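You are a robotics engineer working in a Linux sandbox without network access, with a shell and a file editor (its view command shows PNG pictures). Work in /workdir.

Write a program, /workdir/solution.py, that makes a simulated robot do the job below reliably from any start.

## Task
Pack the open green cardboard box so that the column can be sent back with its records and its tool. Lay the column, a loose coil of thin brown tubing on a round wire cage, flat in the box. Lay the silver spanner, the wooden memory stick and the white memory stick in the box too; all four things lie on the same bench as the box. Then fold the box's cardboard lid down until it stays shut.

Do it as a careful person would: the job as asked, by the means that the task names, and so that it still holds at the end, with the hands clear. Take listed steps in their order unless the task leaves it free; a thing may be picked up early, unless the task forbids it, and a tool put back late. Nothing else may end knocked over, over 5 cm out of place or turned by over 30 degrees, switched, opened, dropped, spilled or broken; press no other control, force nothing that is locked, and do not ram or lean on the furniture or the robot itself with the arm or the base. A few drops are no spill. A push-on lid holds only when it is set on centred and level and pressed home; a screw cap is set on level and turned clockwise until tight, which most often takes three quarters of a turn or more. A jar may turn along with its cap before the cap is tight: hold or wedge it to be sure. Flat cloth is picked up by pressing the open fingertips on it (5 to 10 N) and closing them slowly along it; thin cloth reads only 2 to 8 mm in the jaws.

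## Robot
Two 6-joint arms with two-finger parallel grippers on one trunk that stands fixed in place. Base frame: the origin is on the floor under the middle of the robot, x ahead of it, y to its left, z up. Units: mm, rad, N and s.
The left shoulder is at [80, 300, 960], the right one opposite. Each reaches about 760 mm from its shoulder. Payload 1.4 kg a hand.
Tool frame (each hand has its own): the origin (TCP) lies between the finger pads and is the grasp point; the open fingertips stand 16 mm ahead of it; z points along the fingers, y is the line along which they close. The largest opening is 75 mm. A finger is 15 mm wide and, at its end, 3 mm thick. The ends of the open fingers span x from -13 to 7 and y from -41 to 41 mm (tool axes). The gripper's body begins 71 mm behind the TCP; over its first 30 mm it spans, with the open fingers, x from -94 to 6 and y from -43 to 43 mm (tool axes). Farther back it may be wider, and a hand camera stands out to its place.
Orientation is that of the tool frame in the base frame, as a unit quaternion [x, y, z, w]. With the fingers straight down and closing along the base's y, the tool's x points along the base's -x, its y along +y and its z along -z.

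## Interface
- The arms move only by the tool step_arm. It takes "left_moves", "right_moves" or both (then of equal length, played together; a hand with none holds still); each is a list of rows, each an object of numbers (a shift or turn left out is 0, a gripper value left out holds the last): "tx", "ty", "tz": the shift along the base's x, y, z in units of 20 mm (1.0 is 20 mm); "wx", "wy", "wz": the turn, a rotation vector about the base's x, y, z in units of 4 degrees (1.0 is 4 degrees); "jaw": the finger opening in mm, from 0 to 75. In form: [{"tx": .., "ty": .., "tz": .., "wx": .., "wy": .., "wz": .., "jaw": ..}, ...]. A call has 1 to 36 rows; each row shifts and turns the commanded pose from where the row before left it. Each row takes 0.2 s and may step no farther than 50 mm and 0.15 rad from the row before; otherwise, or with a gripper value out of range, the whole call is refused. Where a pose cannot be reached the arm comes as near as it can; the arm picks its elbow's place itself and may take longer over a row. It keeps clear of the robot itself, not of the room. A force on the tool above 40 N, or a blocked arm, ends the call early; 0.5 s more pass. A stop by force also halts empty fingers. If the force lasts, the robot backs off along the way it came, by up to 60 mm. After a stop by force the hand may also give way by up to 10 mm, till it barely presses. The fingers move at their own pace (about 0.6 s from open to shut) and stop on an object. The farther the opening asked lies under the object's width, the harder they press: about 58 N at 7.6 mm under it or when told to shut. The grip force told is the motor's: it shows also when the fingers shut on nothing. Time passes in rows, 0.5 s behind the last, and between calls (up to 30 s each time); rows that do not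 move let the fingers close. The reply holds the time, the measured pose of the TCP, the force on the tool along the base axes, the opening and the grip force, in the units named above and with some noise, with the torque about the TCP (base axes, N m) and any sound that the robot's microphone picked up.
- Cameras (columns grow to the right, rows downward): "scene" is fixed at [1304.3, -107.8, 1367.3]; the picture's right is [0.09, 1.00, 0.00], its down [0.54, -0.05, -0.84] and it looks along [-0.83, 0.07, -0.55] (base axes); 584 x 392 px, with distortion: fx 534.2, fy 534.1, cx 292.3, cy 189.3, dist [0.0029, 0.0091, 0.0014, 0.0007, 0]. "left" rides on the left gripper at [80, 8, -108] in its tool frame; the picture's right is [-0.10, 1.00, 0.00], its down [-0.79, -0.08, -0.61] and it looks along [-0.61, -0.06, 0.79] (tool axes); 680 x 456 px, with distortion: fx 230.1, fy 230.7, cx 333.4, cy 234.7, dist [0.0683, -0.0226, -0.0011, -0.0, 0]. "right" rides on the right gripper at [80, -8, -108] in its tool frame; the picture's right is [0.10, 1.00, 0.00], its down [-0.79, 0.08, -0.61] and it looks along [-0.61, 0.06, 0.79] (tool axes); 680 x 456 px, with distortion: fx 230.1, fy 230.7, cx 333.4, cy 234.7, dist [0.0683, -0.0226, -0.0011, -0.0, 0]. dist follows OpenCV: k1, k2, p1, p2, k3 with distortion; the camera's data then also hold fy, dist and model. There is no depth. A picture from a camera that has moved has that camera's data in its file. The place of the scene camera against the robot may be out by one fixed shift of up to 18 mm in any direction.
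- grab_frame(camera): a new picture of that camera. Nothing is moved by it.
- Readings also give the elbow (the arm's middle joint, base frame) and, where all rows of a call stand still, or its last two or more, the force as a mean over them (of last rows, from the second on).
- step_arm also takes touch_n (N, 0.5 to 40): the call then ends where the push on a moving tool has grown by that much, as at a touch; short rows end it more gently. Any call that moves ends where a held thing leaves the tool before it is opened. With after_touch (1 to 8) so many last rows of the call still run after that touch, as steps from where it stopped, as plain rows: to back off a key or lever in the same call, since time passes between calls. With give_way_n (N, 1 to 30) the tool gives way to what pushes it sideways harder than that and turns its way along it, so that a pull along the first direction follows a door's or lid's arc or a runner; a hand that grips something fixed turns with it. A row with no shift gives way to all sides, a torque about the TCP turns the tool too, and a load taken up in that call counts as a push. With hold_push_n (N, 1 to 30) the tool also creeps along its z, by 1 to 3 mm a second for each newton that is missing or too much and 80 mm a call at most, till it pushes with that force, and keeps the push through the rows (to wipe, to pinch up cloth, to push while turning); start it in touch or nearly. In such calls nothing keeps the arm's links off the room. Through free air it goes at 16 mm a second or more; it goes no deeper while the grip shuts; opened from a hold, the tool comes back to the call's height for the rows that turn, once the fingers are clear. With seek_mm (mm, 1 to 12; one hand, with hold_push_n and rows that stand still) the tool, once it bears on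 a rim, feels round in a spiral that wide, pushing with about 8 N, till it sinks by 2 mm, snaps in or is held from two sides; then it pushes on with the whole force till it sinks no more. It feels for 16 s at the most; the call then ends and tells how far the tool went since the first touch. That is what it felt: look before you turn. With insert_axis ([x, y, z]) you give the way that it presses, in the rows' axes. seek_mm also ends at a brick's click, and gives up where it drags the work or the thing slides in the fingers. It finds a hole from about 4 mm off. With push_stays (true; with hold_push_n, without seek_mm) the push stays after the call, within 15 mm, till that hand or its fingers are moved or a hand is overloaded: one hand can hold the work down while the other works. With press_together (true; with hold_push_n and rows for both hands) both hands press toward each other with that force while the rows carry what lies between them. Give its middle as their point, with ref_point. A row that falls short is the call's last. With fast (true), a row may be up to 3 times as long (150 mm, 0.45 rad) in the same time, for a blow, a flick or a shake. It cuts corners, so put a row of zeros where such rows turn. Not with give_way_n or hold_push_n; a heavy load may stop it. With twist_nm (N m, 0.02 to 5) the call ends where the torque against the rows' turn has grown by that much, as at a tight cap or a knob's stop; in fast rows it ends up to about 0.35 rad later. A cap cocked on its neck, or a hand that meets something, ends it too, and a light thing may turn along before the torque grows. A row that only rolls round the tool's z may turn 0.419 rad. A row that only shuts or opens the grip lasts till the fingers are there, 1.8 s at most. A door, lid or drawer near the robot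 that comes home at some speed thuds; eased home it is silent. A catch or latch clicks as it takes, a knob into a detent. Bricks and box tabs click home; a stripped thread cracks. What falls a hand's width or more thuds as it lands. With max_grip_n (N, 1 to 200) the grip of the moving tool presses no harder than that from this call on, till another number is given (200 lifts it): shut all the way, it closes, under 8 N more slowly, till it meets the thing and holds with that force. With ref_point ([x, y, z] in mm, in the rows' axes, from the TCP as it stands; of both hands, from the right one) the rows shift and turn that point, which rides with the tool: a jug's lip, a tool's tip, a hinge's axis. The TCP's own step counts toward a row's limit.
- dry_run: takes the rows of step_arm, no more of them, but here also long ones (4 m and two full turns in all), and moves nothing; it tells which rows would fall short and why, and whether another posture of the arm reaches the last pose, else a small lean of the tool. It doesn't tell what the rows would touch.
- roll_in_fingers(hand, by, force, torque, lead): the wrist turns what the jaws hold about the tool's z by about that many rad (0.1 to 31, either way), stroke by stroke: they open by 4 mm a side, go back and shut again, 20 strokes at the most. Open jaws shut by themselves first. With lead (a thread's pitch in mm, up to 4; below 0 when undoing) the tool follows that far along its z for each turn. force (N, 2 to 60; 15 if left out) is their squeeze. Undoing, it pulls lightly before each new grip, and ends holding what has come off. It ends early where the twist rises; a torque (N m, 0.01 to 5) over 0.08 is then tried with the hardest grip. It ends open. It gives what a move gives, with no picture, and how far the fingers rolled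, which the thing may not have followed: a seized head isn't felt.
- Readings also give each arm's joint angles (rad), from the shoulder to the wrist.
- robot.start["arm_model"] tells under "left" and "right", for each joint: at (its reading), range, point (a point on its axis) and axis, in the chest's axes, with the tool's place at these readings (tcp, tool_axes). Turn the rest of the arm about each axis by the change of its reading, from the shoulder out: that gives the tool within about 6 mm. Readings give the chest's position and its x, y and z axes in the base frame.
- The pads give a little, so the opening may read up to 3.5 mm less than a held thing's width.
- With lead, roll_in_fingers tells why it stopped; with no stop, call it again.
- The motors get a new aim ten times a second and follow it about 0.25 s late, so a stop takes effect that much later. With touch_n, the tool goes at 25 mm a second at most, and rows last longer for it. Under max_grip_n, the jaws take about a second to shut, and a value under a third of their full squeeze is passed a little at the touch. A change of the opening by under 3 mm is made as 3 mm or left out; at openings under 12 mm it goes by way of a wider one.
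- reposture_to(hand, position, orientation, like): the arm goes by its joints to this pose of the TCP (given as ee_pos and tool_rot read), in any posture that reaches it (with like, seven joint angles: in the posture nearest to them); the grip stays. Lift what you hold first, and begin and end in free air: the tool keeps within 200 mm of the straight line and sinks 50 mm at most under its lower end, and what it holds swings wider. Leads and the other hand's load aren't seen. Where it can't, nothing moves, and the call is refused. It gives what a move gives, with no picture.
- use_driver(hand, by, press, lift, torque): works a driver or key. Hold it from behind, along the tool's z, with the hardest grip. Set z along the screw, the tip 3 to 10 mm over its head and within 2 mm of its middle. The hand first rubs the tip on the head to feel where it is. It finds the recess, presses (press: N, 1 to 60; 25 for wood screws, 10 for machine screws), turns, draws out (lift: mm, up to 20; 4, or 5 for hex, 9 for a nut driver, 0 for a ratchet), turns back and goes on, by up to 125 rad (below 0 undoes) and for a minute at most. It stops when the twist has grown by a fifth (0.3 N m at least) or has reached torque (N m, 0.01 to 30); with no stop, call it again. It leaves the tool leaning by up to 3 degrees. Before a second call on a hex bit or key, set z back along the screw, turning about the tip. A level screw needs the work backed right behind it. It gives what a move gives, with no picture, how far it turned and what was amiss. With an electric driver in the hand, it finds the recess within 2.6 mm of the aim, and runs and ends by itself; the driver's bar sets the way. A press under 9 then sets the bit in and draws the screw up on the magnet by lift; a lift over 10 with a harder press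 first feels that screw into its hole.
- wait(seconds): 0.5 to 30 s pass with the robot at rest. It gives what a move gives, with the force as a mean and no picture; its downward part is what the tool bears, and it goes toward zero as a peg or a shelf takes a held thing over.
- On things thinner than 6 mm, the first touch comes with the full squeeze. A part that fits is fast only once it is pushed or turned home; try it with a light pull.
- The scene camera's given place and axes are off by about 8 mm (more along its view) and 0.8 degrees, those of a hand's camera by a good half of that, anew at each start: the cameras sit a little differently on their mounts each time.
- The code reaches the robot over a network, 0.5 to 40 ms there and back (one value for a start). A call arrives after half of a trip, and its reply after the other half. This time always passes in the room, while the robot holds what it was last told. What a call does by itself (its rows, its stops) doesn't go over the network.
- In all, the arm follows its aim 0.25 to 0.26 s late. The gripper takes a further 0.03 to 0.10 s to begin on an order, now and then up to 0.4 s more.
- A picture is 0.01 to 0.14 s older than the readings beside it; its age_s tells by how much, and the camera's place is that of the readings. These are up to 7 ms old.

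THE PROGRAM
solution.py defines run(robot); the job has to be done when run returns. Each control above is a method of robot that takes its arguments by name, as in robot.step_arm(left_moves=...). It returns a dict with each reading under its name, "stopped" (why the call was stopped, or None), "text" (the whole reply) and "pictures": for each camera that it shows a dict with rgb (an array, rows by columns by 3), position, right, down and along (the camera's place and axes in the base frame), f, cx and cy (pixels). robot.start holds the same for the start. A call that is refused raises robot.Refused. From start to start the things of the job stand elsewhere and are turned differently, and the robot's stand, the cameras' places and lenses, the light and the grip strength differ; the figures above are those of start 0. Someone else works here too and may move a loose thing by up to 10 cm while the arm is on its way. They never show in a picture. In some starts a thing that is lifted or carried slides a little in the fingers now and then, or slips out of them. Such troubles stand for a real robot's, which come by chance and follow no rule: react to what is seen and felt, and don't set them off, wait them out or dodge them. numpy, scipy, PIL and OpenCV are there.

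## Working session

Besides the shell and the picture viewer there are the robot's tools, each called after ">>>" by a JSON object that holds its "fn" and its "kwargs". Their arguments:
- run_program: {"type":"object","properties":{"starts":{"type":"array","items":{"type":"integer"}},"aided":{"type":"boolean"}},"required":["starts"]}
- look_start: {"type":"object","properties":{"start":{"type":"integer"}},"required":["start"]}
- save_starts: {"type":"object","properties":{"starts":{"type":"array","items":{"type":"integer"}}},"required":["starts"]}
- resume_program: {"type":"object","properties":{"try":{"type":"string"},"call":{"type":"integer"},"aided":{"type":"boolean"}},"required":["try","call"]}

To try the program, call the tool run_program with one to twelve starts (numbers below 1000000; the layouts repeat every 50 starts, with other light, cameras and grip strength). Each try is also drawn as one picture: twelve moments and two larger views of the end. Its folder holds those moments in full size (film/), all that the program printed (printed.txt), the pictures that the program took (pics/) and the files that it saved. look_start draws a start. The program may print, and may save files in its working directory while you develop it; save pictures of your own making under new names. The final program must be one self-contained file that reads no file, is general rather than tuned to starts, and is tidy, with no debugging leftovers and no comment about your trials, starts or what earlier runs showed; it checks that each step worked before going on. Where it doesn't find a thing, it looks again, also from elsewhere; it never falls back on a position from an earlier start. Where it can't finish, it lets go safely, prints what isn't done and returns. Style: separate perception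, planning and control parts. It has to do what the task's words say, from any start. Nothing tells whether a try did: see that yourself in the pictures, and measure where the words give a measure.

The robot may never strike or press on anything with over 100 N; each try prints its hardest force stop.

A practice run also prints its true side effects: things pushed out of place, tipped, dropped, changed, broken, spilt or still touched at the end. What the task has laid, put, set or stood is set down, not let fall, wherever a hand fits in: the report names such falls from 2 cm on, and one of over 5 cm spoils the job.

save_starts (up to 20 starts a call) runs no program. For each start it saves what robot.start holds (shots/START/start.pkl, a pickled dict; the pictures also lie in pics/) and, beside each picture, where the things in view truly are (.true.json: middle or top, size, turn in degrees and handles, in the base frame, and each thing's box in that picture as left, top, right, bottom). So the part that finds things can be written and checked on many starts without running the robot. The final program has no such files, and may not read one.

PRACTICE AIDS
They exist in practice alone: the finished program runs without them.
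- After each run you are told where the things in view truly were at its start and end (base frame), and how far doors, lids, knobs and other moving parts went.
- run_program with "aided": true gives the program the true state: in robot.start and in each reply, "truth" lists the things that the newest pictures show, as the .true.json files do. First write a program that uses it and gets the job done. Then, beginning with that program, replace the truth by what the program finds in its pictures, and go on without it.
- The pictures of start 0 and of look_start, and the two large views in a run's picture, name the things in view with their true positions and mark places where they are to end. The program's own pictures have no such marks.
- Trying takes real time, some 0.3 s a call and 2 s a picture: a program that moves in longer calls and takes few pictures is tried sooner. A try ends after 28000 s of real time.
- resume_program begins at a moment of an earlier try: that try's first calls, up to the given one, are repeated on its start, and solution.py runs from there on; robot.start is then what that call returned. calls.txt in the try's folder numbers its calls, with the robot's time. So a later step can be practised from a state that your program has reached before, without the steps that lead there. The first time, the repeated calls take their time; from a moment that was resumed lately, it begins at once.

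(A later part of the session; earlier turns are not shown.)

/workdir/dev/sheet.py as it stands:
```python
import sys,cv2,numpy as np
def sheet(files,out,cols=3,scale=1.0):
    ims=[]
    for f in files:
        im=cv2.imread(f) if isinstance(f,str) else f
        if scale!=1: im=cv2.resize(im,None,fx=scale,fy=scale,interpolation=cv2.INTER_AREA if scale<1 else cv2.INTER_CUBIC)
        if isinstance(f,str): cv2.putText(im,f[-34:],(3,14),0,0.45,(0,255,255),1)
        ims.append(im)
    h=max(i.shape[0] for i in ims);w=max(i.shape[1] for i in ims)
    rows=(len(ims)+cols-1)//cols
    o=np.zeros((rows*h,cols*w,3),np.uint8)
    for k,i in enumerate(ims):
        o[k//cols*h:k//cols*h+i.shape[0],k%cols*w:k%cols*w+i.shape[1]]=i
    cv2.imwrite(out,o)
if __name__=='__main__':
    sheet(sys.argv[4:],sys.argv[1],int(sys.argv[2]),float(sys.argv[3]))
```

View /workdir/view/a.png

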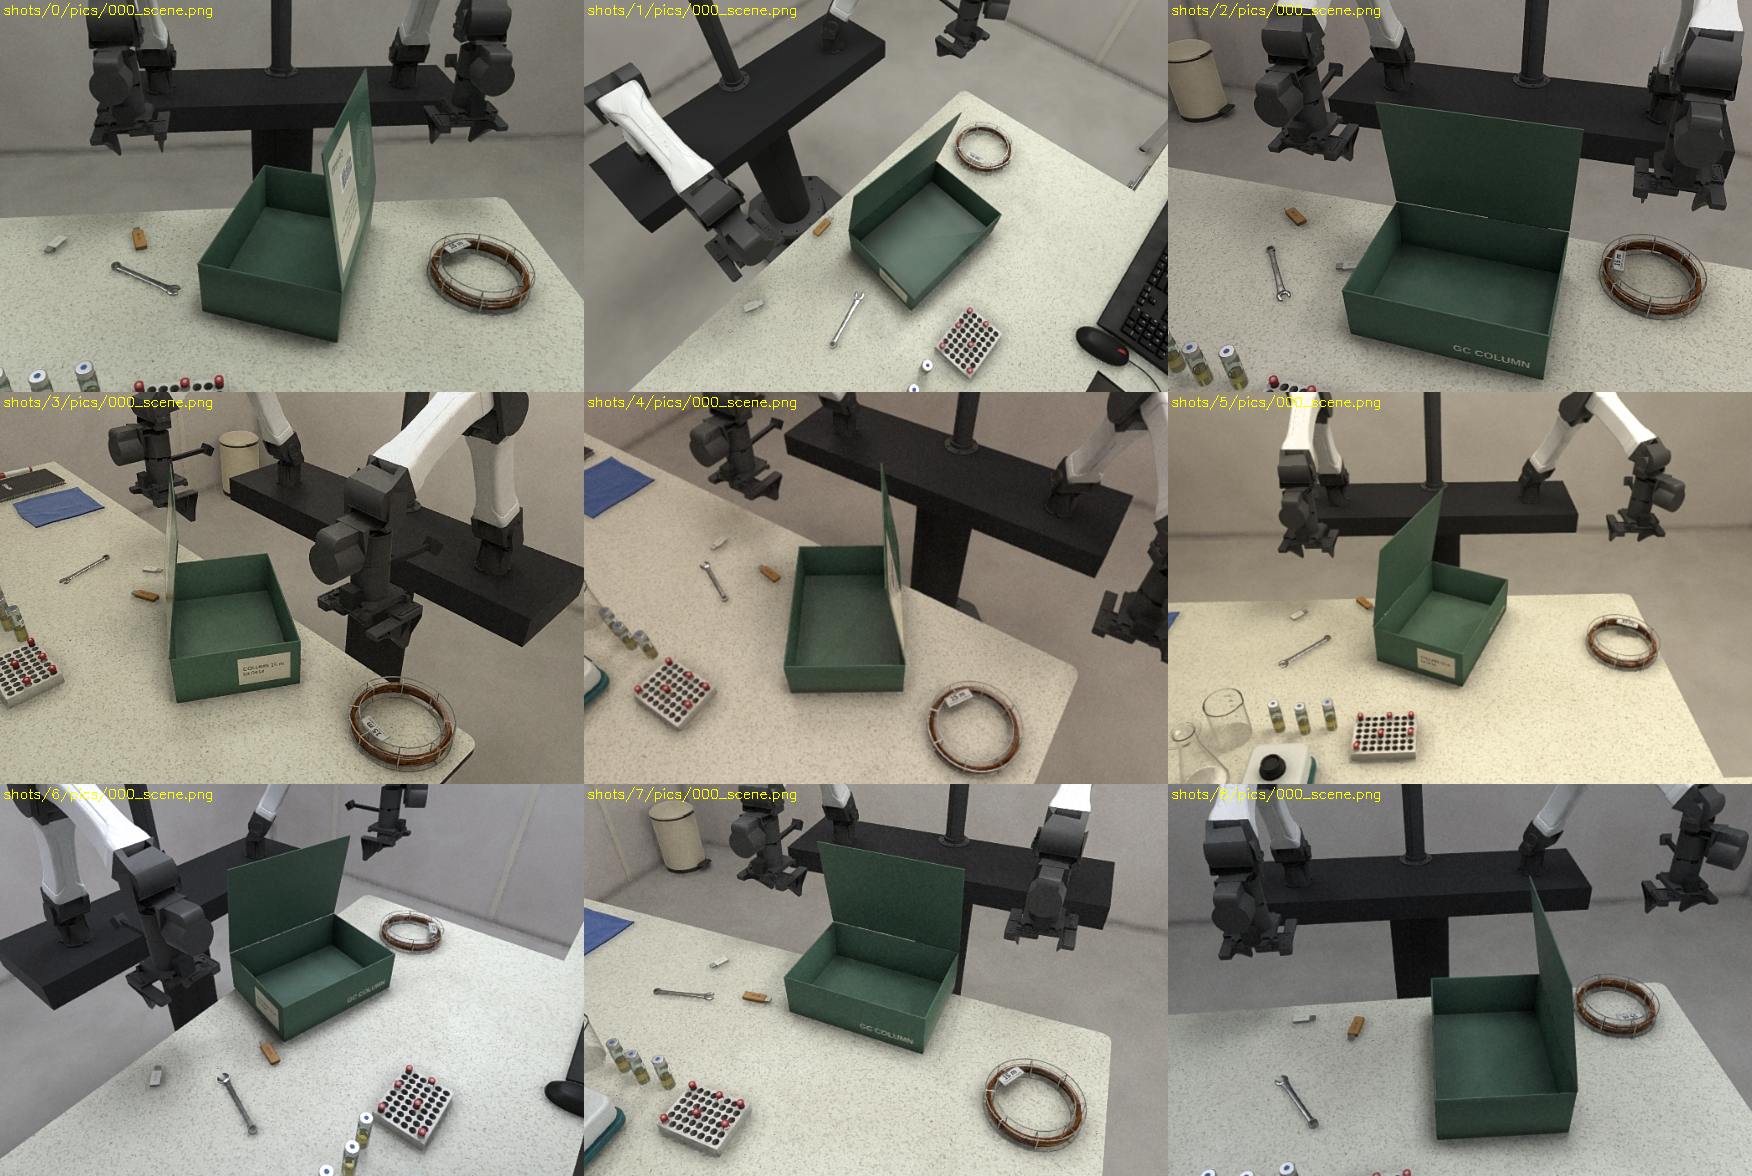

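```bash
cd /workdir; cat > dev/truth.py <<'E'
import json,pickle
def truth(s):
    th={}
    for c in ['scene','left','right']:
        for t in json.load(open(f'/workdir/shots/{s}/pics/000_{c}.true.json'))['things']:
            th[t['name']+('T' if 'top' in t else '')]=t
    return th
def start(s): return pickle.load(open(f'/workdir/shots/{s}/start.pkl','rb'))
E
cd dev; python3 - <<'E'
from truth import *
import numpy as np
for s in range(40):
    th=truth(s)
    f=lambda n:(f"{th[n]['centre'][0]:.0f},{th[n]['centre'][1]:.0f},{th[n]['yaw']:.0f}" if n in th else '-')
    l=th['column box lid']
    print(s,'box',f('column box'),'lid',l['now'],l['pivot'][2],'col',f('capillary column'),'sp',f('10 mm spanner'),'wd',f('wooden memory stick'),'wh',f('white memory stick'))
E
cd ..; python3 dev/sheet.py view/a.png 4 0.8 shots/{9,10,11,12,13,14,15,16,17,18,19,20,21,22,23,24}/pics/000_scene.png;python3 dev/sheet.py view/b.png 4 0.8 shots/{25..39}/pics/000_scene.png
```

```text
0 box 600,-25,-22 lid 79.9 849.0 col 661,278,115 sp 618,-279,57 wd 510,-304,107 wh 516,-450,-115
1 box 659,25,85 lid 79.9 849.0 col 610,363,-173 sp 656,-248,105 wd 445,-121,5 wh 474,-374,-26
2 box 576,3,90 lid 79.9 849.0 col 446,296,177 sp 598,-327,41 wd 453,-376,148 wh 552,-211,-160
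3 box 508,13,-120 lid 79.9 849.0 col 441,377,-100 sp 603,-422,16 wd 557,-227,-156 wh 489,-310,34
4 box 536,37,34 lid 79.9 849.0 col 601,354,148 sp 596,-297,-113 wd 511,-207,170 wh 503,-376,-88
5 box 572,24,155 lid 79.9 849.0 col 635,443,63 sp 625,-307,-45 wd 451,-184,-49 wh 488,-349,45
6 box 507,1,74 lid 79.9 849.0 col 592,341,-60 sp 593,-333,160 wd 562,-213,68 wh 435,-388,45
7 box 550,-2,89 lid 79.9 849.0 col 704,359,147 sp 695,-399,105 wd 647,-239,7 wh 575,-393,-113
8 box - lid 79.9 849.0 col 504,388,-84 sp 678,-236,-146 wd 508,-145,-104 wh 467,-251,2
9 box 555,-19,-16 lid 79.9 849.0 col 444,303,14 sp 538,-360,61 wd 518,-220,-167 wh 389,-392,-130
10 box 522,-20,87 lid 79.9 849.0 col 596,324,129 sp 547,-362,159 wd 493,-283,-64 wh 502,-233,-81
11 box 578,-4,-99 lid 79.9 849.0 col 501,324,101 sp 513,-381,-98 wd 434,-313,116 wh 407,-230,9
12 box 557,28,3 lid 79.9 849.0 col 422,391,-129 sp 549,-309,152 wd 368,-300,99 wh 329,-245,179
13 box 613,43,82 lid 79.9 849.0 col 587,331,174 sp 592,-328,-172 wd 422,-183,93 wh 472,-334,87
14 box 572,-31,81 lid 79.9 849.0 col 579,309,117 sp 589,-318,-7 wd 395,-245,172 wh 421,-317,2
15 box 596,44,173 lid 79.9 849.0 col 514,442,-169 sp 540,-306,-119 wd 448,-292,53 wh 388,-212,-101
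16 box 591,-100,-134 lid 79.9 849.0 col 605,337,171 sp 586,-439,60 wd 491,-413,-138 wh 403,-440,94
17 box 538,69,88 lid 79.9 849.0 col 424,383,-12 sp 503,-323,-111 wd 335,-201,160 wh 505,-194,88
18 box 579,100,176 lid 79.9 849.0 col 473,360,57 sp 526,-369,168 wd 491,-179,9 wh 579,-213,-105
19 box 559,-25,102 lid 79.9 849.0 col 501,329,-157 sp 516,-351,-95 wd 470,-239,175 wh 405,-417,78
20 box 546,-14,101 lid 79.9 849.0 col 558,266,-175 sp 510,-399,40 wd 479,-240,-83 wh 506,-293,143
21 box 666,-7,-173 lid 79.9 849.0 col 585,282,106 sp 556,-279,146 wd 522,-194,-72 wh 618,-396,60
22 box 530,100,-90 lid 79.9 849.0 col 606,371,97 sp 578,-91,7 wd 429,-89,-115 wh 400,-326,25
23 box 599,33,-169 lid 79.9 849.0 col 537,332,-56 sp 588,-288,-92 wd 522,-196,-38 wh 437,-386,60
24 box - lid 79.9 849.0 col 501,452,-67 sp 603,-216,61 wd 486,-224,-29 wh 629,-323,-106
25 box 548,-47,-84 lid 79.9 849.0 col 578,309,144 sp 537,-401,-20 wd 484,-249,-52 wh 485,-331,1
26 box 472,-81,-29 lid 79.9 849.0 col 488,303,-3 sp 530,-431,-134 wd 425,-312,-150 wh 425,-400,135
27 box 536,55,-86 lid 79.9 849.0 col 523,351,104 sp 605,-298,-12 wd 438,-283,148 wh 459,-417,-104
28 box - lid 79.9 849.0 col 530,394,-174 sp 563,-214,46 wd 391,-249,-36 wh 403,-345,154
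29 box 515,-10,-36 lid 79.9 849.0 col 532,287,-92 sp 591,-347,-13 wd 518,-237,132 wh 461,-363,134
30 box 529,-10,-74 lid 79.9 849.0 col 534,305,-61 sp 555,-317,138 wd 345,-149,-10 wh 443,-317,-103
31 box 607,-2,110 lid 79.9 849.0 col 545,353,-151 sp 467,-233,-172 wd 489,-366,-28 wh 436,-455,-123
32 box 588,25,20 lid 79.9 849.0 col 479,383,-20 sp 473,-273,-144 wd 392,-172,178 wh 569,-394,-156
33 box - lid 79.9 849.0 col 594,414,-148 sp 677,-301,-119 wd 595,-156,150 wh 585,-320,-100
34 box 500,-29,30 lid 79.9 849.0 col 562,338,-99 sp 535,-301,-140 wd 397,-267,-114 wh 416,-359,131
35 box 568,-3,2 lid 79.9 849.0 col 556,350,-123 sp 534,-255,-96 wd 401,-183,-10 wh 400,-309,-23
36 box 616,44,87 lid 79.9 849.0 col 664,383,-16 sp 677,-350,163 wd 636,-196,146 wh 549,-328,46
37 box 564,62,-169 lid 79.9 849.0 col 462,323,5 sp 569,-246,-115 wd 480,-131,105 wh 432,-379,-97
38 box 511,22,24 lid 79.9 849.0 col 588,319,35 sp 599,-258,159 wd 427,-223,-133 wh 509,-355,-106
39 box 504,-53,13 lid 79.9 849.0 col 453,250,58 sp 493,-405,-6 wd 405,-287,-60 wh 559,-348,89
```

View /workdir/view/a.png

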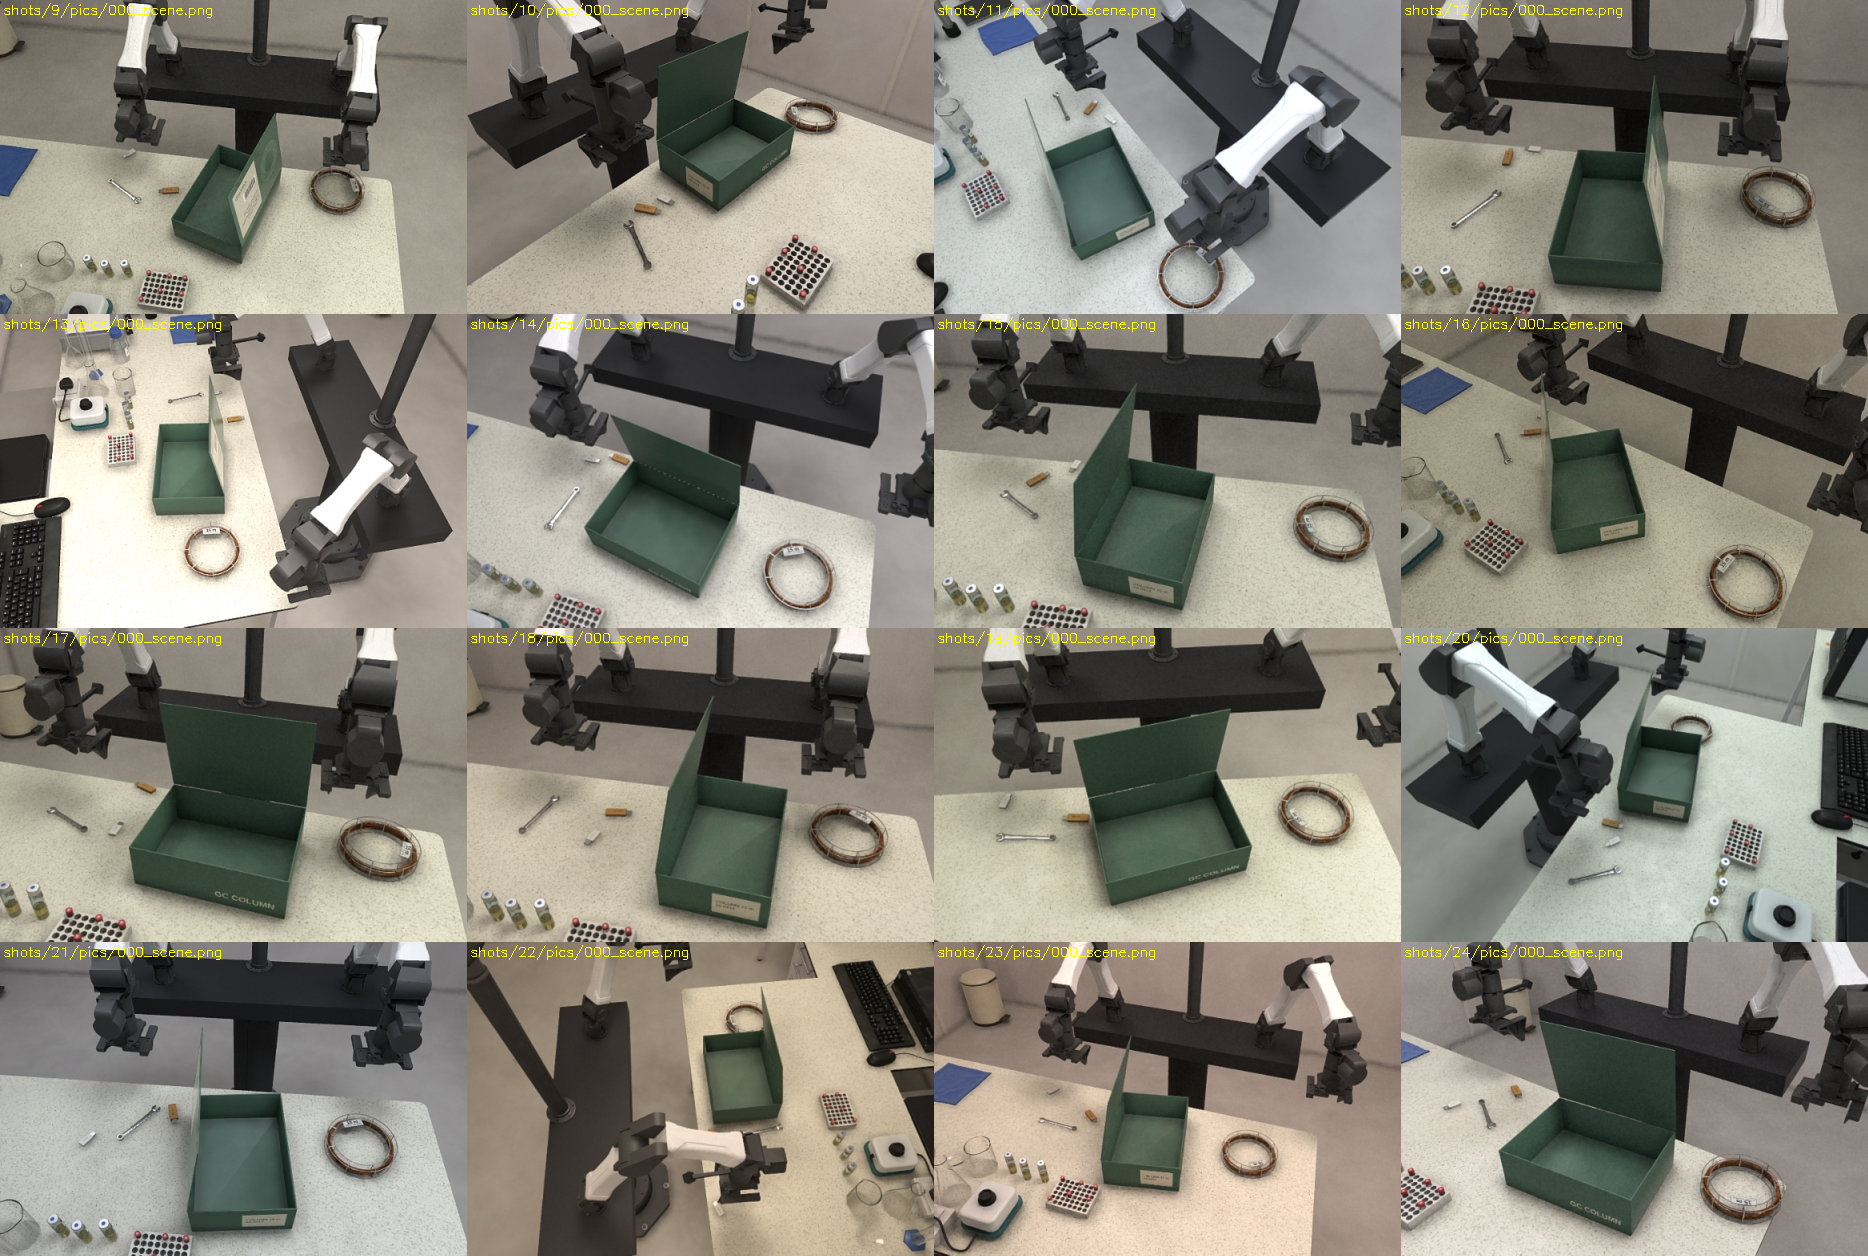

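View /workdir/view/b.png

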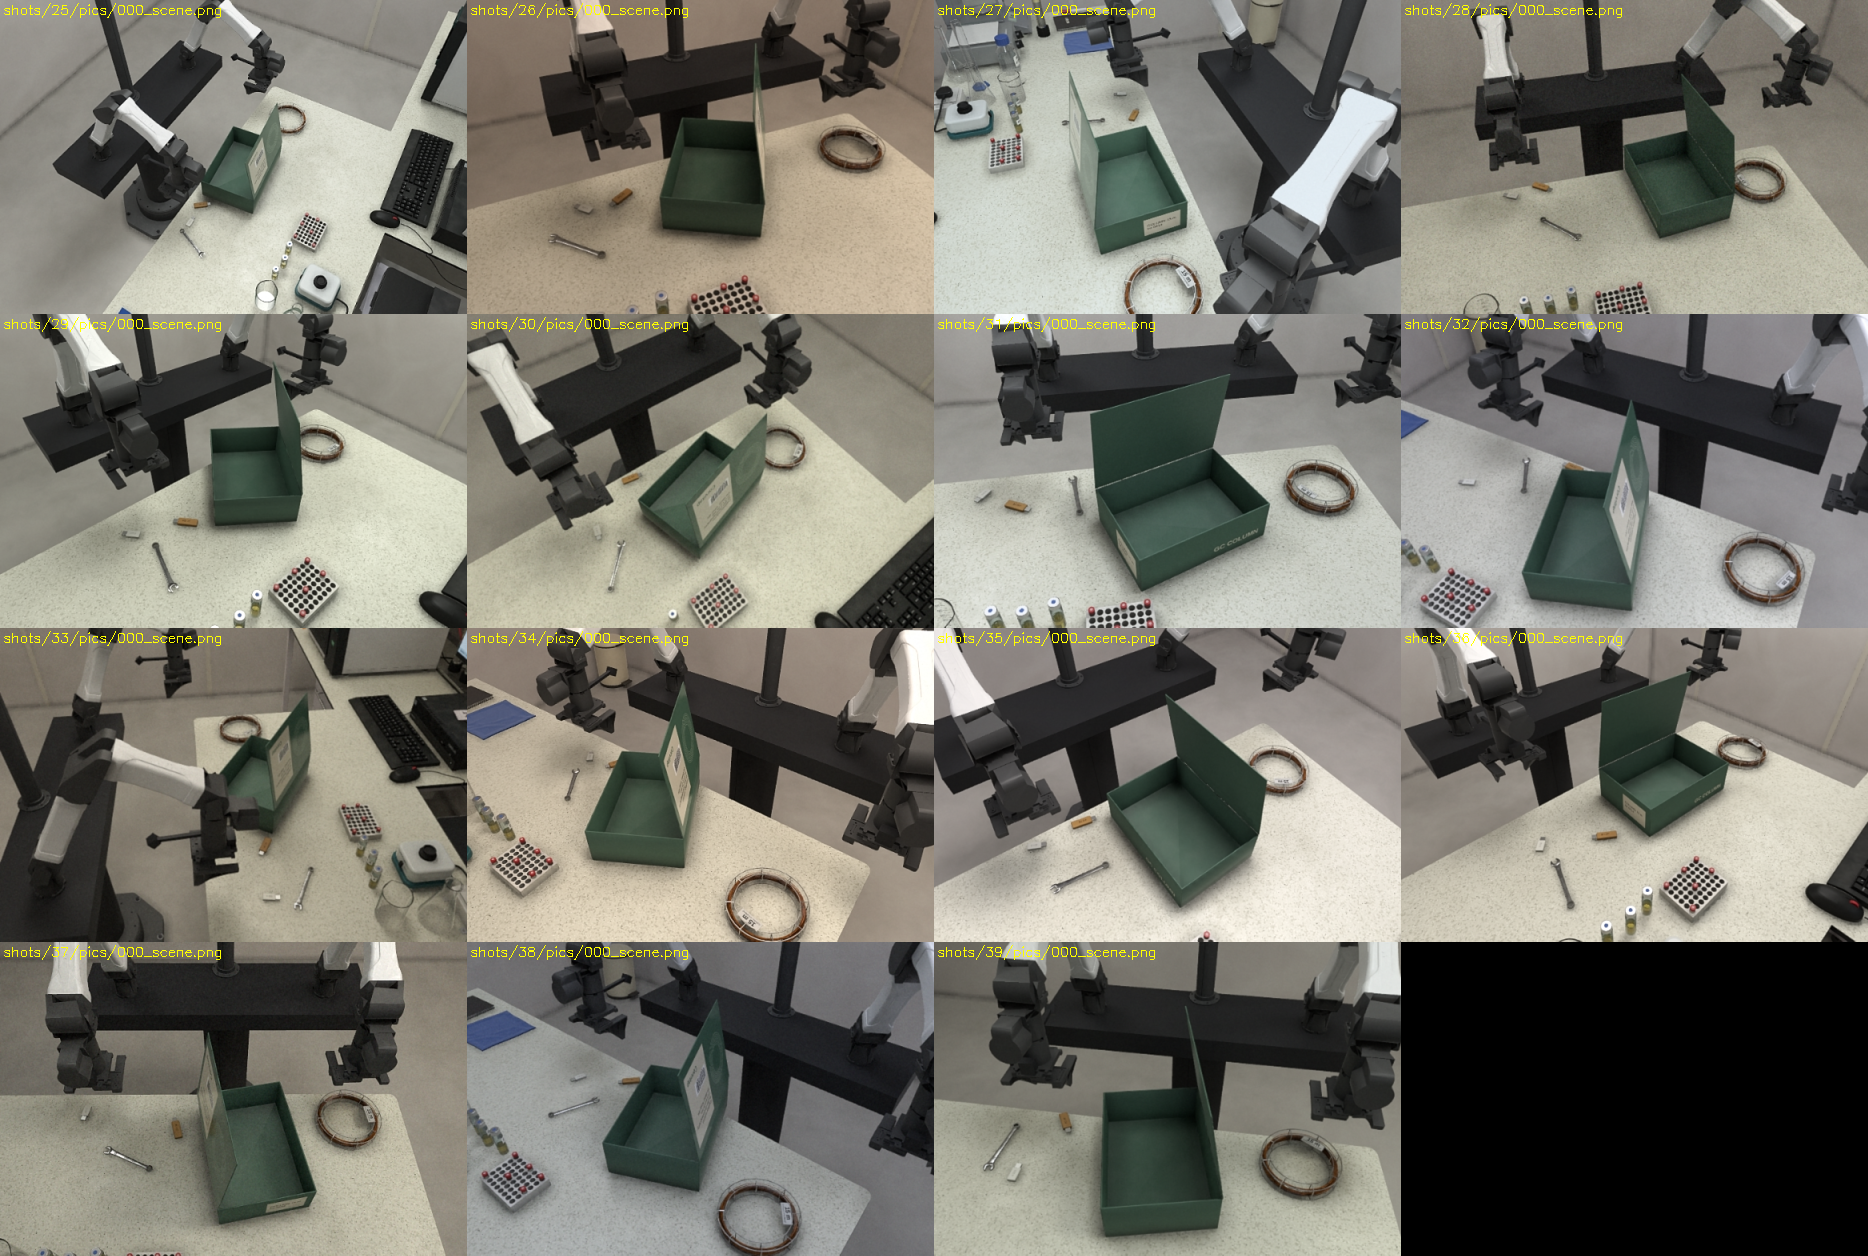

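```bash
cd /workdir/dev; cat > camerr.py <<'E'
from truth import *
import numpy as np, cv2
def proj(p,P):
    R=np.array([p['right'],p['down'],p['along']]); 
    X=(np.array(P,float)-p['position'])@R.T
    K=np.array([[p['f'],0,p['cx']],[0,p['fy'],p['cy']],[0,0,1]])
    return cv2.projectPoints(X.reshape(-1,3),np.zeros(3),np.zeros(3),K,np.array(p['dist']))[0].reshape(-1,2)
for s in range(24):
    d=start(s); out=f'{s} '
    for c in ['scene','right','left']:
        p=d['pictures'][c]; e=[]
        for t in json.load(open(f'/workdir/shots/{s}/pics/000_{c}.true.json'))['things']:
            if 'box' in t and ('stick' in t['name'] or 'spanner' in t['name'] or 'capill' in t['name']):
                b=t['box']; u=proj(p,t['centre'])[0]
                e.append([(b[0]+b[2])/2-u[0],(b[1]+b[3])/2-u[1]])
        out+=f" | {c} f{p['f']:.0f} "+' '.join(f'{a:.0f},{b:.0f}' for a,b in e)
    print(out, d['left_ee_pos'], d['pictures']['left']['rgb'].shape,d['pictures']['scene']['rgb'].shape)
E
python3 camerr.py; cd ..; python3 dev/sheet.py view/a.png 3 0.9 shots/{2,5,9,12,16,22}/pics/000_right.png shots/{2,9,12}/pics/000_left.png
```

```text
0  | scene f534 -9,4 -9,-1 -12,-1 -9,-0 | right f230 -2,4 -3,-4 -9,-5 -7,-4 | left f230 1,-4 [397.1, 302.0, 886.2] (456, 680, 3) (392, 584, 3)
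1  | scene f392 0,1 1,2 3,2 3,2 | right f230 1,-14 13,-8 7,1 9,-1 | left f230 37,11 24,37 [342.9, 518.6, 887.8] (456, 680, 3) (392, 584, 3)
2  | scene f539 12,-3 4,-4 2,-5 4,-2 | right f230 -37,17 -2,4 -9,8 -5,5 | left f230 6,-21 -31,-28 [393.3, 299.8, 891.6] (456, 680, 3) (392, 584, 3)
3  | scene f520 1,-3 -2,-9 -1,-10 -3,-9 | right f230 -3,-7 -2,-4 -22,-34 | left f230 0,-25 [397.3, 299.2, 884.8] (456, 680, 3) (392, 584, 3)
4  | scene f476 5,0 -2,-5 -4,-7 -5,-5 | right f230 -1,-7 -4,-6 -4,-16 -3,-9 | left f230 -15,-14 [349.8, 510.9, 889.4] (456, 680, 3) (392, 584, 3)
5  | scene f539 6,1 3,-4 3,-4 2,-4 | right f230 6,-14 5,-3 12,-7 | left f230 10,2 [339.9, 521.7, 887.4] (456, 680, 3) (392, 584, 3)
6  | scene f411 2,-0 2,1 -1,3 2,4 | right f230 10,17 5,-9 0,-11 10,-13 | left f230 -9,-8 [361.3, 494.5, 885.9] (456, 680, 3) (392, 584, 3)
7  | scene f494 6,-5 1,-6 0,-5 -0,-4 | right f230 12,-0 16,-1 26,-3 | left f230 -22,-11 [397.5, 299.7, 885.6] (456, 680, 3) (392, 584, 3)
8  | scene f514 -4,8 -4,4 -4,5 -6,5 | right f230 -26,10 1,5 -5,10 -8,13 | left f230 -3,-4 13,8 [316.1, 547.4, 886.2] (456, 680, 3) (392, 584, 3)
9  | scene f539 2,3 -0,4 -0,3 -0,5 | right f230 -29,9 -13,1 -1,-8 -7,-4 | left f230 8,-10 [398.6, 297.2, 885.9] (456, 680, 3) (392, 584, 3)
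10  | scene f434 7,-10 6,-11 6,-11 7,-9 | right f230 -2,-3 0,-0 11,-16 | left f230 -24,-6 [363.8, 491.1, 886.3] (456, 680, 3) (392, 584, 3)
11  | scene f441 3,3 2,2 2,1 3,2 | right f230 -32,27 8,-4 13,2 -0,-6 | left f230 1,-8 [397.6, 299.8, 884.7] (456, 680, 3) (392, 584, 3)
12  | scene f527 2,-2 -4,-2 -3,-2 -5,-0 | right f230 -3,-1 -4,-4 11,-1 | left f230 19,-24 [397.8, 299.3, 885.3] (456, 680, 3) (392, 584, 3)
13  | scene f539 -7,-3 -7,-2 -4,-2 -7,-3 | right f230 -9,-4 -2,4 -0,2 -5,0 | left f230 -8,-10 [344.1, 517.6, 888.1] (456, 680, 3) (392, 584, 3)
14  | scene f490 5,12 1,4 -1,4 -3,6 | right f230 -3,2 -5,10 -2,5 -6,2 | left f230 -1,-7 [365.7, 488.0, 887.7] (456, 680, 3) (392, 584, 3)
15  | scene f527 18,-4 8,-2 9,-4 9,-2 | right f230 1,-3 -0,-8 -0,-7 | left f230 37,8 [332.0, 532.5, 887.6] (456, 680, 3) (392, 584, 3)
16  | scene f497 5,-3 4,-7 4,-6 6,-7 | right f230 -13,-13 -1,7 -3,7 -41,-3 | left f230 32,7 [385.7, 453.8, 888.6] (456, 680, 3) (392, 584, 3)
17  | scene f520 -3,-6 -8,-9 -11,-11 -11,-10 | right f230 2,-3 7,-12 -1,-4 | left f230 2,-10 [397.3, 301.3, 885.4] (456, 680, 3) (392, 584, 3)
18  | scene f539 8,7 3,3 5,4 3,5 | right f230 12,1 4,2 11,-2 | left f230 -3,-12 -26,11 [397.2, 299.9, 885.4] (456, 680, 3) (392, 584, 3)
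19  | scene f539 10,-4 5,-3 4,-3 6,-4 | right f230 -22,-21 -5,5 1,1 -4,2 | left f230 -7,-8 [367.4, 485.8, 889.2] (456, 680, 3) (392, 584, 3)
20  | scene f377 6,-5 4,-7 6,-7 5,-7 | right f230 3,-13 2,-10 -4,-13 | left f230 9,2 7,3 6,5 [398.4, 299.5, 891.5] (456, 680, 3) (392, 584, 3)
21  | scene f485 9,4 2,3 -0,4 1,4 | right f230 10,6 9,-2 8,-4 | left f230 -4,-7 0,-16 3,-18 1,-19 [397.6, 302.4, 885.4] (456, 680, 3) (392, 584, 3)
22  | scene f498 2,-15 -0,-14 4,-8 6,-11 | right f230 1,-4 -1,5 15,-22 | left f230 32,-3 [314.5, 549.6, 886.0] (456, 680, 3) (392, 584, 3)
23  | scene f539 -4,-4 -5,-7 -5,-6 -5,-7 | right f230 -23,23 -18,-14 -2,-6 -1,-6 | left f230 -31,-13 [342.7, 518.5, 887.0] (456, 680, 3) (392, 584, 3)
```

View /workdir/view/a.png

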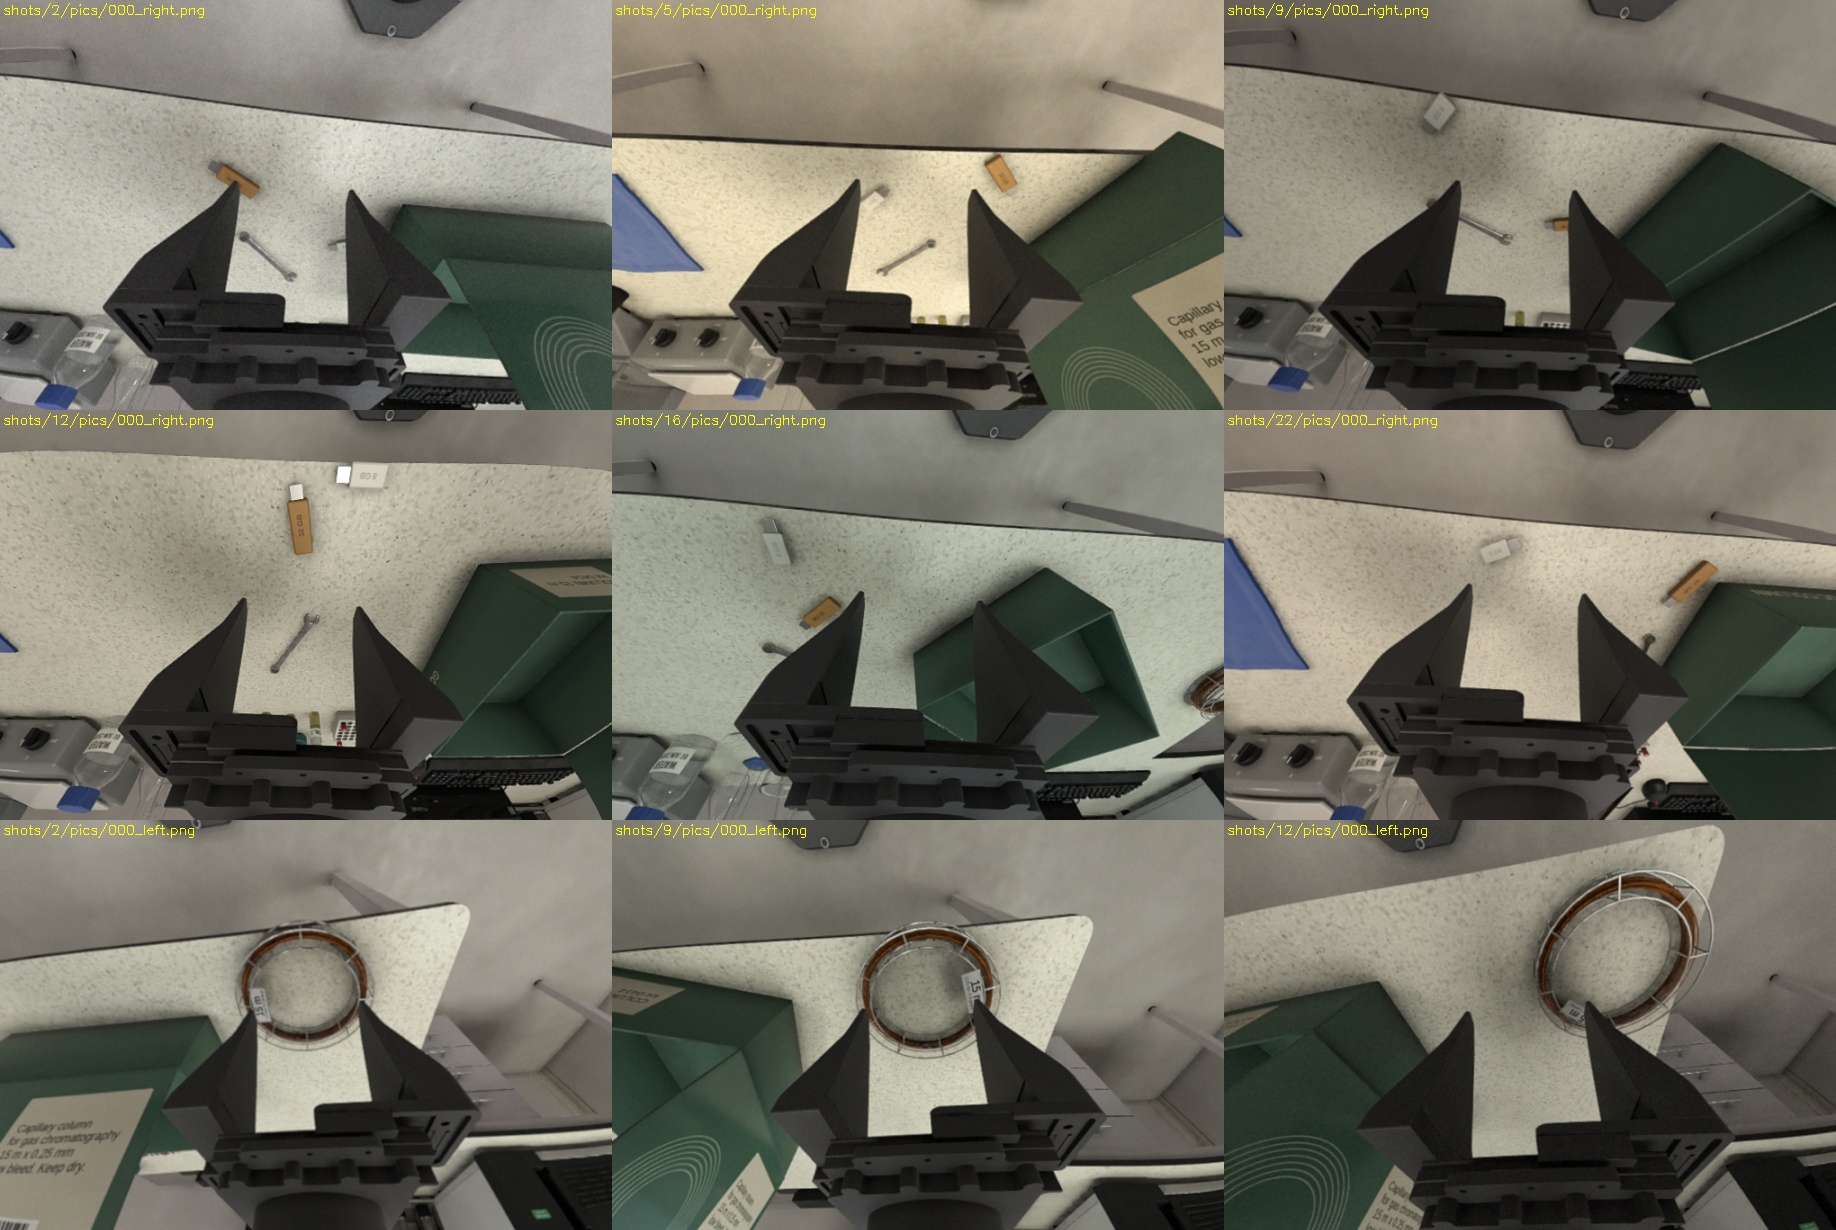

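```bash
cd /workdir; cat > solution.py <<'E'
import numpy as np, pickle, time
from scipy.spatial.transform import Rotation as Rot
def pose(r,h): return np.array(r[h+'_ee_pos']),Rot.from_quat(r[h+'_tool_rot']).as_matrix()
def rows(p0,R0,p1,R1,jaw=None,step=30,ang=0.12):
    w=Rot.from_matrix(R1@R0.T).as_rotvec(); d=p1-p0
    n=int(max(1,np.ceil(np.linalg.norm(d)/step),np.ceil(np.linalg.norm(w)/ang)))
    r=dict(zip(['tx','ty','tz','wx','wy','wz'],[*map(float,d/n/20),*map(float,np.degrees(w)/n/4)]))
    if jaw is not None: r['jaw']=jaw
    return [r]*n
D=np.diag([-1.,1,-1])
def ori(az,tilt,roll): return Rot.from_euler('ZYZ',[az,-tilt,roll],degrees=True).as_matrix()@D
def run(robot):
    log=[]
    r=robot.start
    print([m for m in dir(robot) if not m.startswith('_')])
    cmd=pose(r,'right')
    first=True
    for p,o,j in [((550,-330,1000),(0,30,0),75),((650,-330,1080),(0,60,0),75),((650,-330,1080),(0,60,90),75),((650,-330,1080),(0,60,-90),75),((650,-330,1080),(0,60,-90),0),((680,-330,1100),(0,110,0),0),((680,-330,1100),(0,110,0),75),((500,-330,950),(0,0,0),75),((500,-330,950),(0,0,90),75),((500,-330,950),(0,0,90),0),((500,-330,950),(0,0,-80),30)]:
        p=np.array(p,float);R=ori(*o)
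        t0=time.time()
        rw=rows(*cmd,p,R,j)
        if first: print(robot.dry_run(right_moves=rw))
        r=robot.step_arm(right_moves=rw)
        if first: print(r['text'], r.keys())
        first=False
        cmd=(p,R)
        pm,Rm=pose(r,'right')
        print(p,o,'err',(pm-p).round(1),np.degrees(Rot.from_matrix(Rm@R.T).as_rotvec()).round(1),r['right_ft_force'],r['t'],list(r['pictures']),r['stopped'],round(time.time()-t0,1))
        t0=time.time()
        g=robot.grab_frame(camera='scene')
        print(list(g.keys()),round(time.time()-t0,1))
        log.append((r,g))
    pickle.dump(log,open('exp1.pkl','wb'))
E
```

```text
(no output)
```

>>> {"fn": "run_program", "kwargs": {"starts": [0], "aided": true}}

```text
start 0: the program ran to its end; ended at 33 s after 23 calls; force stops 0; side effects: none; picture: runs/003_start0/film.png
truly, at the start (base frame, mm): capillary column middle [661.0, 278.0, 767.0], turned 115.0 degrees; column box top [600.0, -25.0, 753.0], turned -22.0 degrees; wooden memory stick middle [510.0, -304.0, 755.0], turned 107.0 degrees; white memory stick middle [516.0, -450.0, 754.0], turned -115.0 degrees; 10 mm spanner middle [618.0, -279.0, 753.0], turned 57.0 degrees; column box lid middle [633.0, 57.0, 955.0], turned to 79.9 degrees (shut 0.0, open 100.0); column box middle [600.0, -25.0, 799.0], turned -22.0 degrees
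truly, at the end (base frame, mm): capillary column middle [661.0, 278.0, 767.0], turned 115.0 degrees; column box top [600.0, -25.0, 753.0], turned -22.0 degrees; wooden memory stick middle [510.0, -304.0, 755.0], turned 107.0 degrees; white memory stick middle [516.0, -450.0, 754.0], turned -115.0 degrees; 10 mm spanner middle [618.0, -279.0, 753.0], turned 57.0 degrees; column box lid middle [633.0, 57.0, 955.0], turned to 79.9 degrees (shut 0.0, open 100.0); column box middle [600.0, -25.0, 799.0], turned -22.0 degrees; headspace cap middle [855.0, -310.0, 821.0], turned -90.0 degrees; headspace cap middle [863.0, -362.0, 821.0], turned -90.0 degrees; headspace cap middle [855.0, -414.0, 821.0], turned -90.0 degrees; headspace vial middle [855.0, -310.0, 787.0], turned -90.0 degrees; vial cap middle [854.0, -250.0, 782.0], turned -90.0 degrees; headspace vial middle [863.0, -362.0, 787.0], turned -90.0 degrees; headspace vial middle [855.0, -414.0, 787.0], turned -90.0 degrees; sample vial middle [854.0, -250.0, 768.0], turned -90.0 degrees; vial cap middle [854.0, -193.0, 782.0], turned -90.0 degrees
truly, parts that move: column box lid turns from 0 (shut) to 100 (open) degrees: 79.9 at the start, 79.9 to 79.9 on the way, 79.9 at the end
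-0.01, 0.12, -0.06]
right_gripper_width: 75.0
right_grasp_force: 0.0
right_joint angles: [-0.063, 0.559, 0.0, 1.059, 0.998, 1.543, -0.056]
right_elbow: [219.0, -309.9, 1183.9]
right joints allow a turn about the tool's z of: [2.094, -1.92]
chest position: [-0.1, 0.1, 960.1]
chest axes: [[1.0, 0.0, 0.0], [0.0, 1.0, 0.0], [0.0, 0.0, 1.0]] dict_keys(['stopped', 'text', 't', 'left_ee_pos', 'left_tool_rot', 'left_ft_force', 'left_moment', 'left_gripper_width', 'left_grasp_force', 'left_joint angles', 'left_elbow', 'right_ee_pos', 'right_tool_rot', 'right_ft_force', 'right_moment', 'right_gripper_width', 'right_grasp_force', 'right_joint angles', 'right_elbow', "right joints allow a turn about the tool's z of", 'chest position', 'chest axes', 'truth', 'pictures'])
[ 550. -330. 1000.] (0, 30, 0) err [-0.8  1.7  2.6] [-0.2 -0.3 -0.1] [6.0, -0.4, 2.3] 2.1 [] None 1.3
['stopped', 'text', 'taken', 'truth', 'pictures'] 0.6
[ 650. -330. 1080.] (0, 60, 0) err [-0.2 -0.8 -1. ] [-0.5  0.4  0.1] [7.6, -0.4, 3.7] 3.9 [] None 0.9
['stopped', 'text', 'taken', 'truth', 'pictures'] 0.6
[ 650. -330. 1080.] (0, 60, 90) err [ 0.8 -2.3 -7.1] [ 0.2  1.1 -0.3] [10.3, 1.4, 2.0] 7.3 [] None 2.1
['stopped', 'text', 'taken', 'truth', 'pictures'] 0.6
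[ 650. -330. 1080.] (0, 60, -90) err [ 1.   1.5 -7.2] [-0.5  0.7  0.4] [10.3, -0.9, 2.0] 13.3 [] None 4.3
['stopped', 'text', 'taken', 'truth', 'pictures'] 0.8
[ 650. -330. 1080.] (0, 60, -90) err [ 1.1  1.8 -7.3] [-0.3  0.7  0.3] [5.3, -0.5, 0.9] 14.5 [] None 0.8
['stopped', 'text', 'taken', 'truth', 'pictures'] 0.6
[ 680. -330. 1100.] (0, 110, 0) err [-0.9  1.5  6.1] [ 0.2 -0.4  0.1] [-1.5, 1.4, 2.1] 18.0 [] None 3.0
['stopped', 'text', 'taken', 'truth', 'pictures'] 0.6
[ 680. -330. 1100.] (0, 110, 0) err [-1.   1.6  6. ] [-0.  -0.4  0.2] [-0.2, 0.3, 1.5] 19.2 [] None 0.8
['stopped', 'text', 'taken', 'truth', 'pictures'] 0.6
[ 500. -330.  950.] (0, 0, 0) err [10.5 -0.3 10.5] [ 0.3 -7.3  0. ] [-8.4, 0.5, -3.8] 23.0 [] None 2.4
['stopped', 'text', 'taken', 'truth', 'pictures'] 0.7
[ 500. -330.  950.] (0, 0, 90) err [11.  -2.1  1.2] [ 6.6  0.6 -0.2] [-3.3, 0.6, -1.5] 26.3 [] None 2.1
['stopped', 'text', 'taken', 'truth', 'pictures'] 0.6
[ 500. -330.  950.] (0, 0, 90) err [ 9.7 -1.2  1.9] [6.4 0.6 0. ] [0.4, -0.6, -0.5] 27.5 [] None 0.8
['stopped', 'text', 'taken', 'truth', 'pictures'] 0.6
[ 500. -330.  950.] (0, 0, -80) err [12.6  2.6  1.5] [-6.2 -0.6  1.1] [7.8, 0.6, 1.0] 33.1 [] None 3.5
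['stopped', 'text', 'taken', 'truth', 'pictures'] 0.9
```

```bash
cd /workdir; ls runs/003_start0 runs/003_start0/pics | head -50; head -c 1200 runs/003_start0/printed.txt; echo; head -5 runs/003_start0/calls.txt | cut -c1-300; python3 - <<'E'
import pickle,cv2,sys
sys.path.insert(0,'dev')
from sheet import sheet
import glob
f=glob.glob('runs/003_start0/**/exp1.pkl',recursive=True)+glob.glob('exp1.pkl')
print(f)
log=pickle.load(open(f[0],'rb'))
ims=[cv2.resize(g['pictures']['scene']['rgb'][:230,:290,::-1],None,fx=1.6,fy=1.6,interpolation=cv2.INTER_CUBIC) for r,g in log]
import numpy as np
ims=[(255*(i/255.)**0.6).astype(np.uint8) for i in ims]
sheet(ims,'view/a.png',4)
print(log[0][1]['taken'])
E
```

```text
runs/003_start0:
calls.txt
exp1.pkl
film
film.png
pics
printed.txt
solution.py

runs/003_start0/pics:
000_left.json
000_left.png
000_right.json
000_right.png
000_scene.json
000_scene.png
003_scene.json
003_scene.png
005_scene.json
005_scene.png
007_scene.json
007_scene.png
010_scene.json
010_scene.png
012_scene.json
012_scene.png
014_scene.json
014_scene.png
016_scene.json
016_scene.png
018_scene.json
018_scene.png
020_scene.json
020_scene.png
022_scene.json
022_scene.png
025_scene.json
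025_scene.png
['Refused', 'start']
{'stopped': None, 'text': 'every row is in reach', 'every row is in reach': '', 'truth': [{'name': 'capillary column', 'centre': [661.0, 278.0, 767.0], 'size': [168.0, 168.0, 34.0], 'yaw': 115.0, 'tilt': 0, 'foot_top_z': [750.0, 784.0]}, {'name': 'column box', 'top': [600.0, -25.0, 753.0], 'size': [290.0, 200.0], 'yaw': -22.0}, {'name': 'wooden memory stick', 'centre': [510.0, -304.0, 755.0], 'size': [21.0, 64.0, 10.0], 'yaw': 107.0, 'tilt': 0, 'foot_top_z': [750.0, 760.0]}, {'name': 'white memory stick', 'centre': [516.0, -450.0, 754.0], 'size': [19.0, 45.0, 8.0], 'yaw': -115.0, 'tilt': 0, 'foot_top_z': [750.0, 758.0]}, {'name': '10 mm spanner', 'centre': [618.0, -279.0, 753.0], 'size': [141.0, 23.0, 7.0], 'yaw': 57.0, 'tilt': 1, 'foot_top_z': [749.0, 758.0], 'handles': [[619.0, -279.0, 753.0]]}, {'name': 'column box lid', 'centre': [633.0, 57.0, 955.0], 'handles': [[626.0, 40.0, 1059.0]], 'moves': 'turns', 'axis': [-0.93, 0.37, 0.0], 'pivot': [640.0, 75.0, 849.0], 'now': 79.9, 'shut_open': [0.0, 100.0]}, {'name': 'column box', 'centre': [600.0, -25.0, 799.0], 'size': [300.0, 215.0, 98.0], 'yaw': -22.0, 'tilt': 0, 'foot_top_z': [750.0, 848.0]}], 'pictures': {}
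1 0.1 s dry_run
2 2.1 s step_arm
3 2.1 s grab_frame
4 3.9 s step_arm
5 3.9 s grab_frame
['runs/003_start0/exp1.pkl']
```

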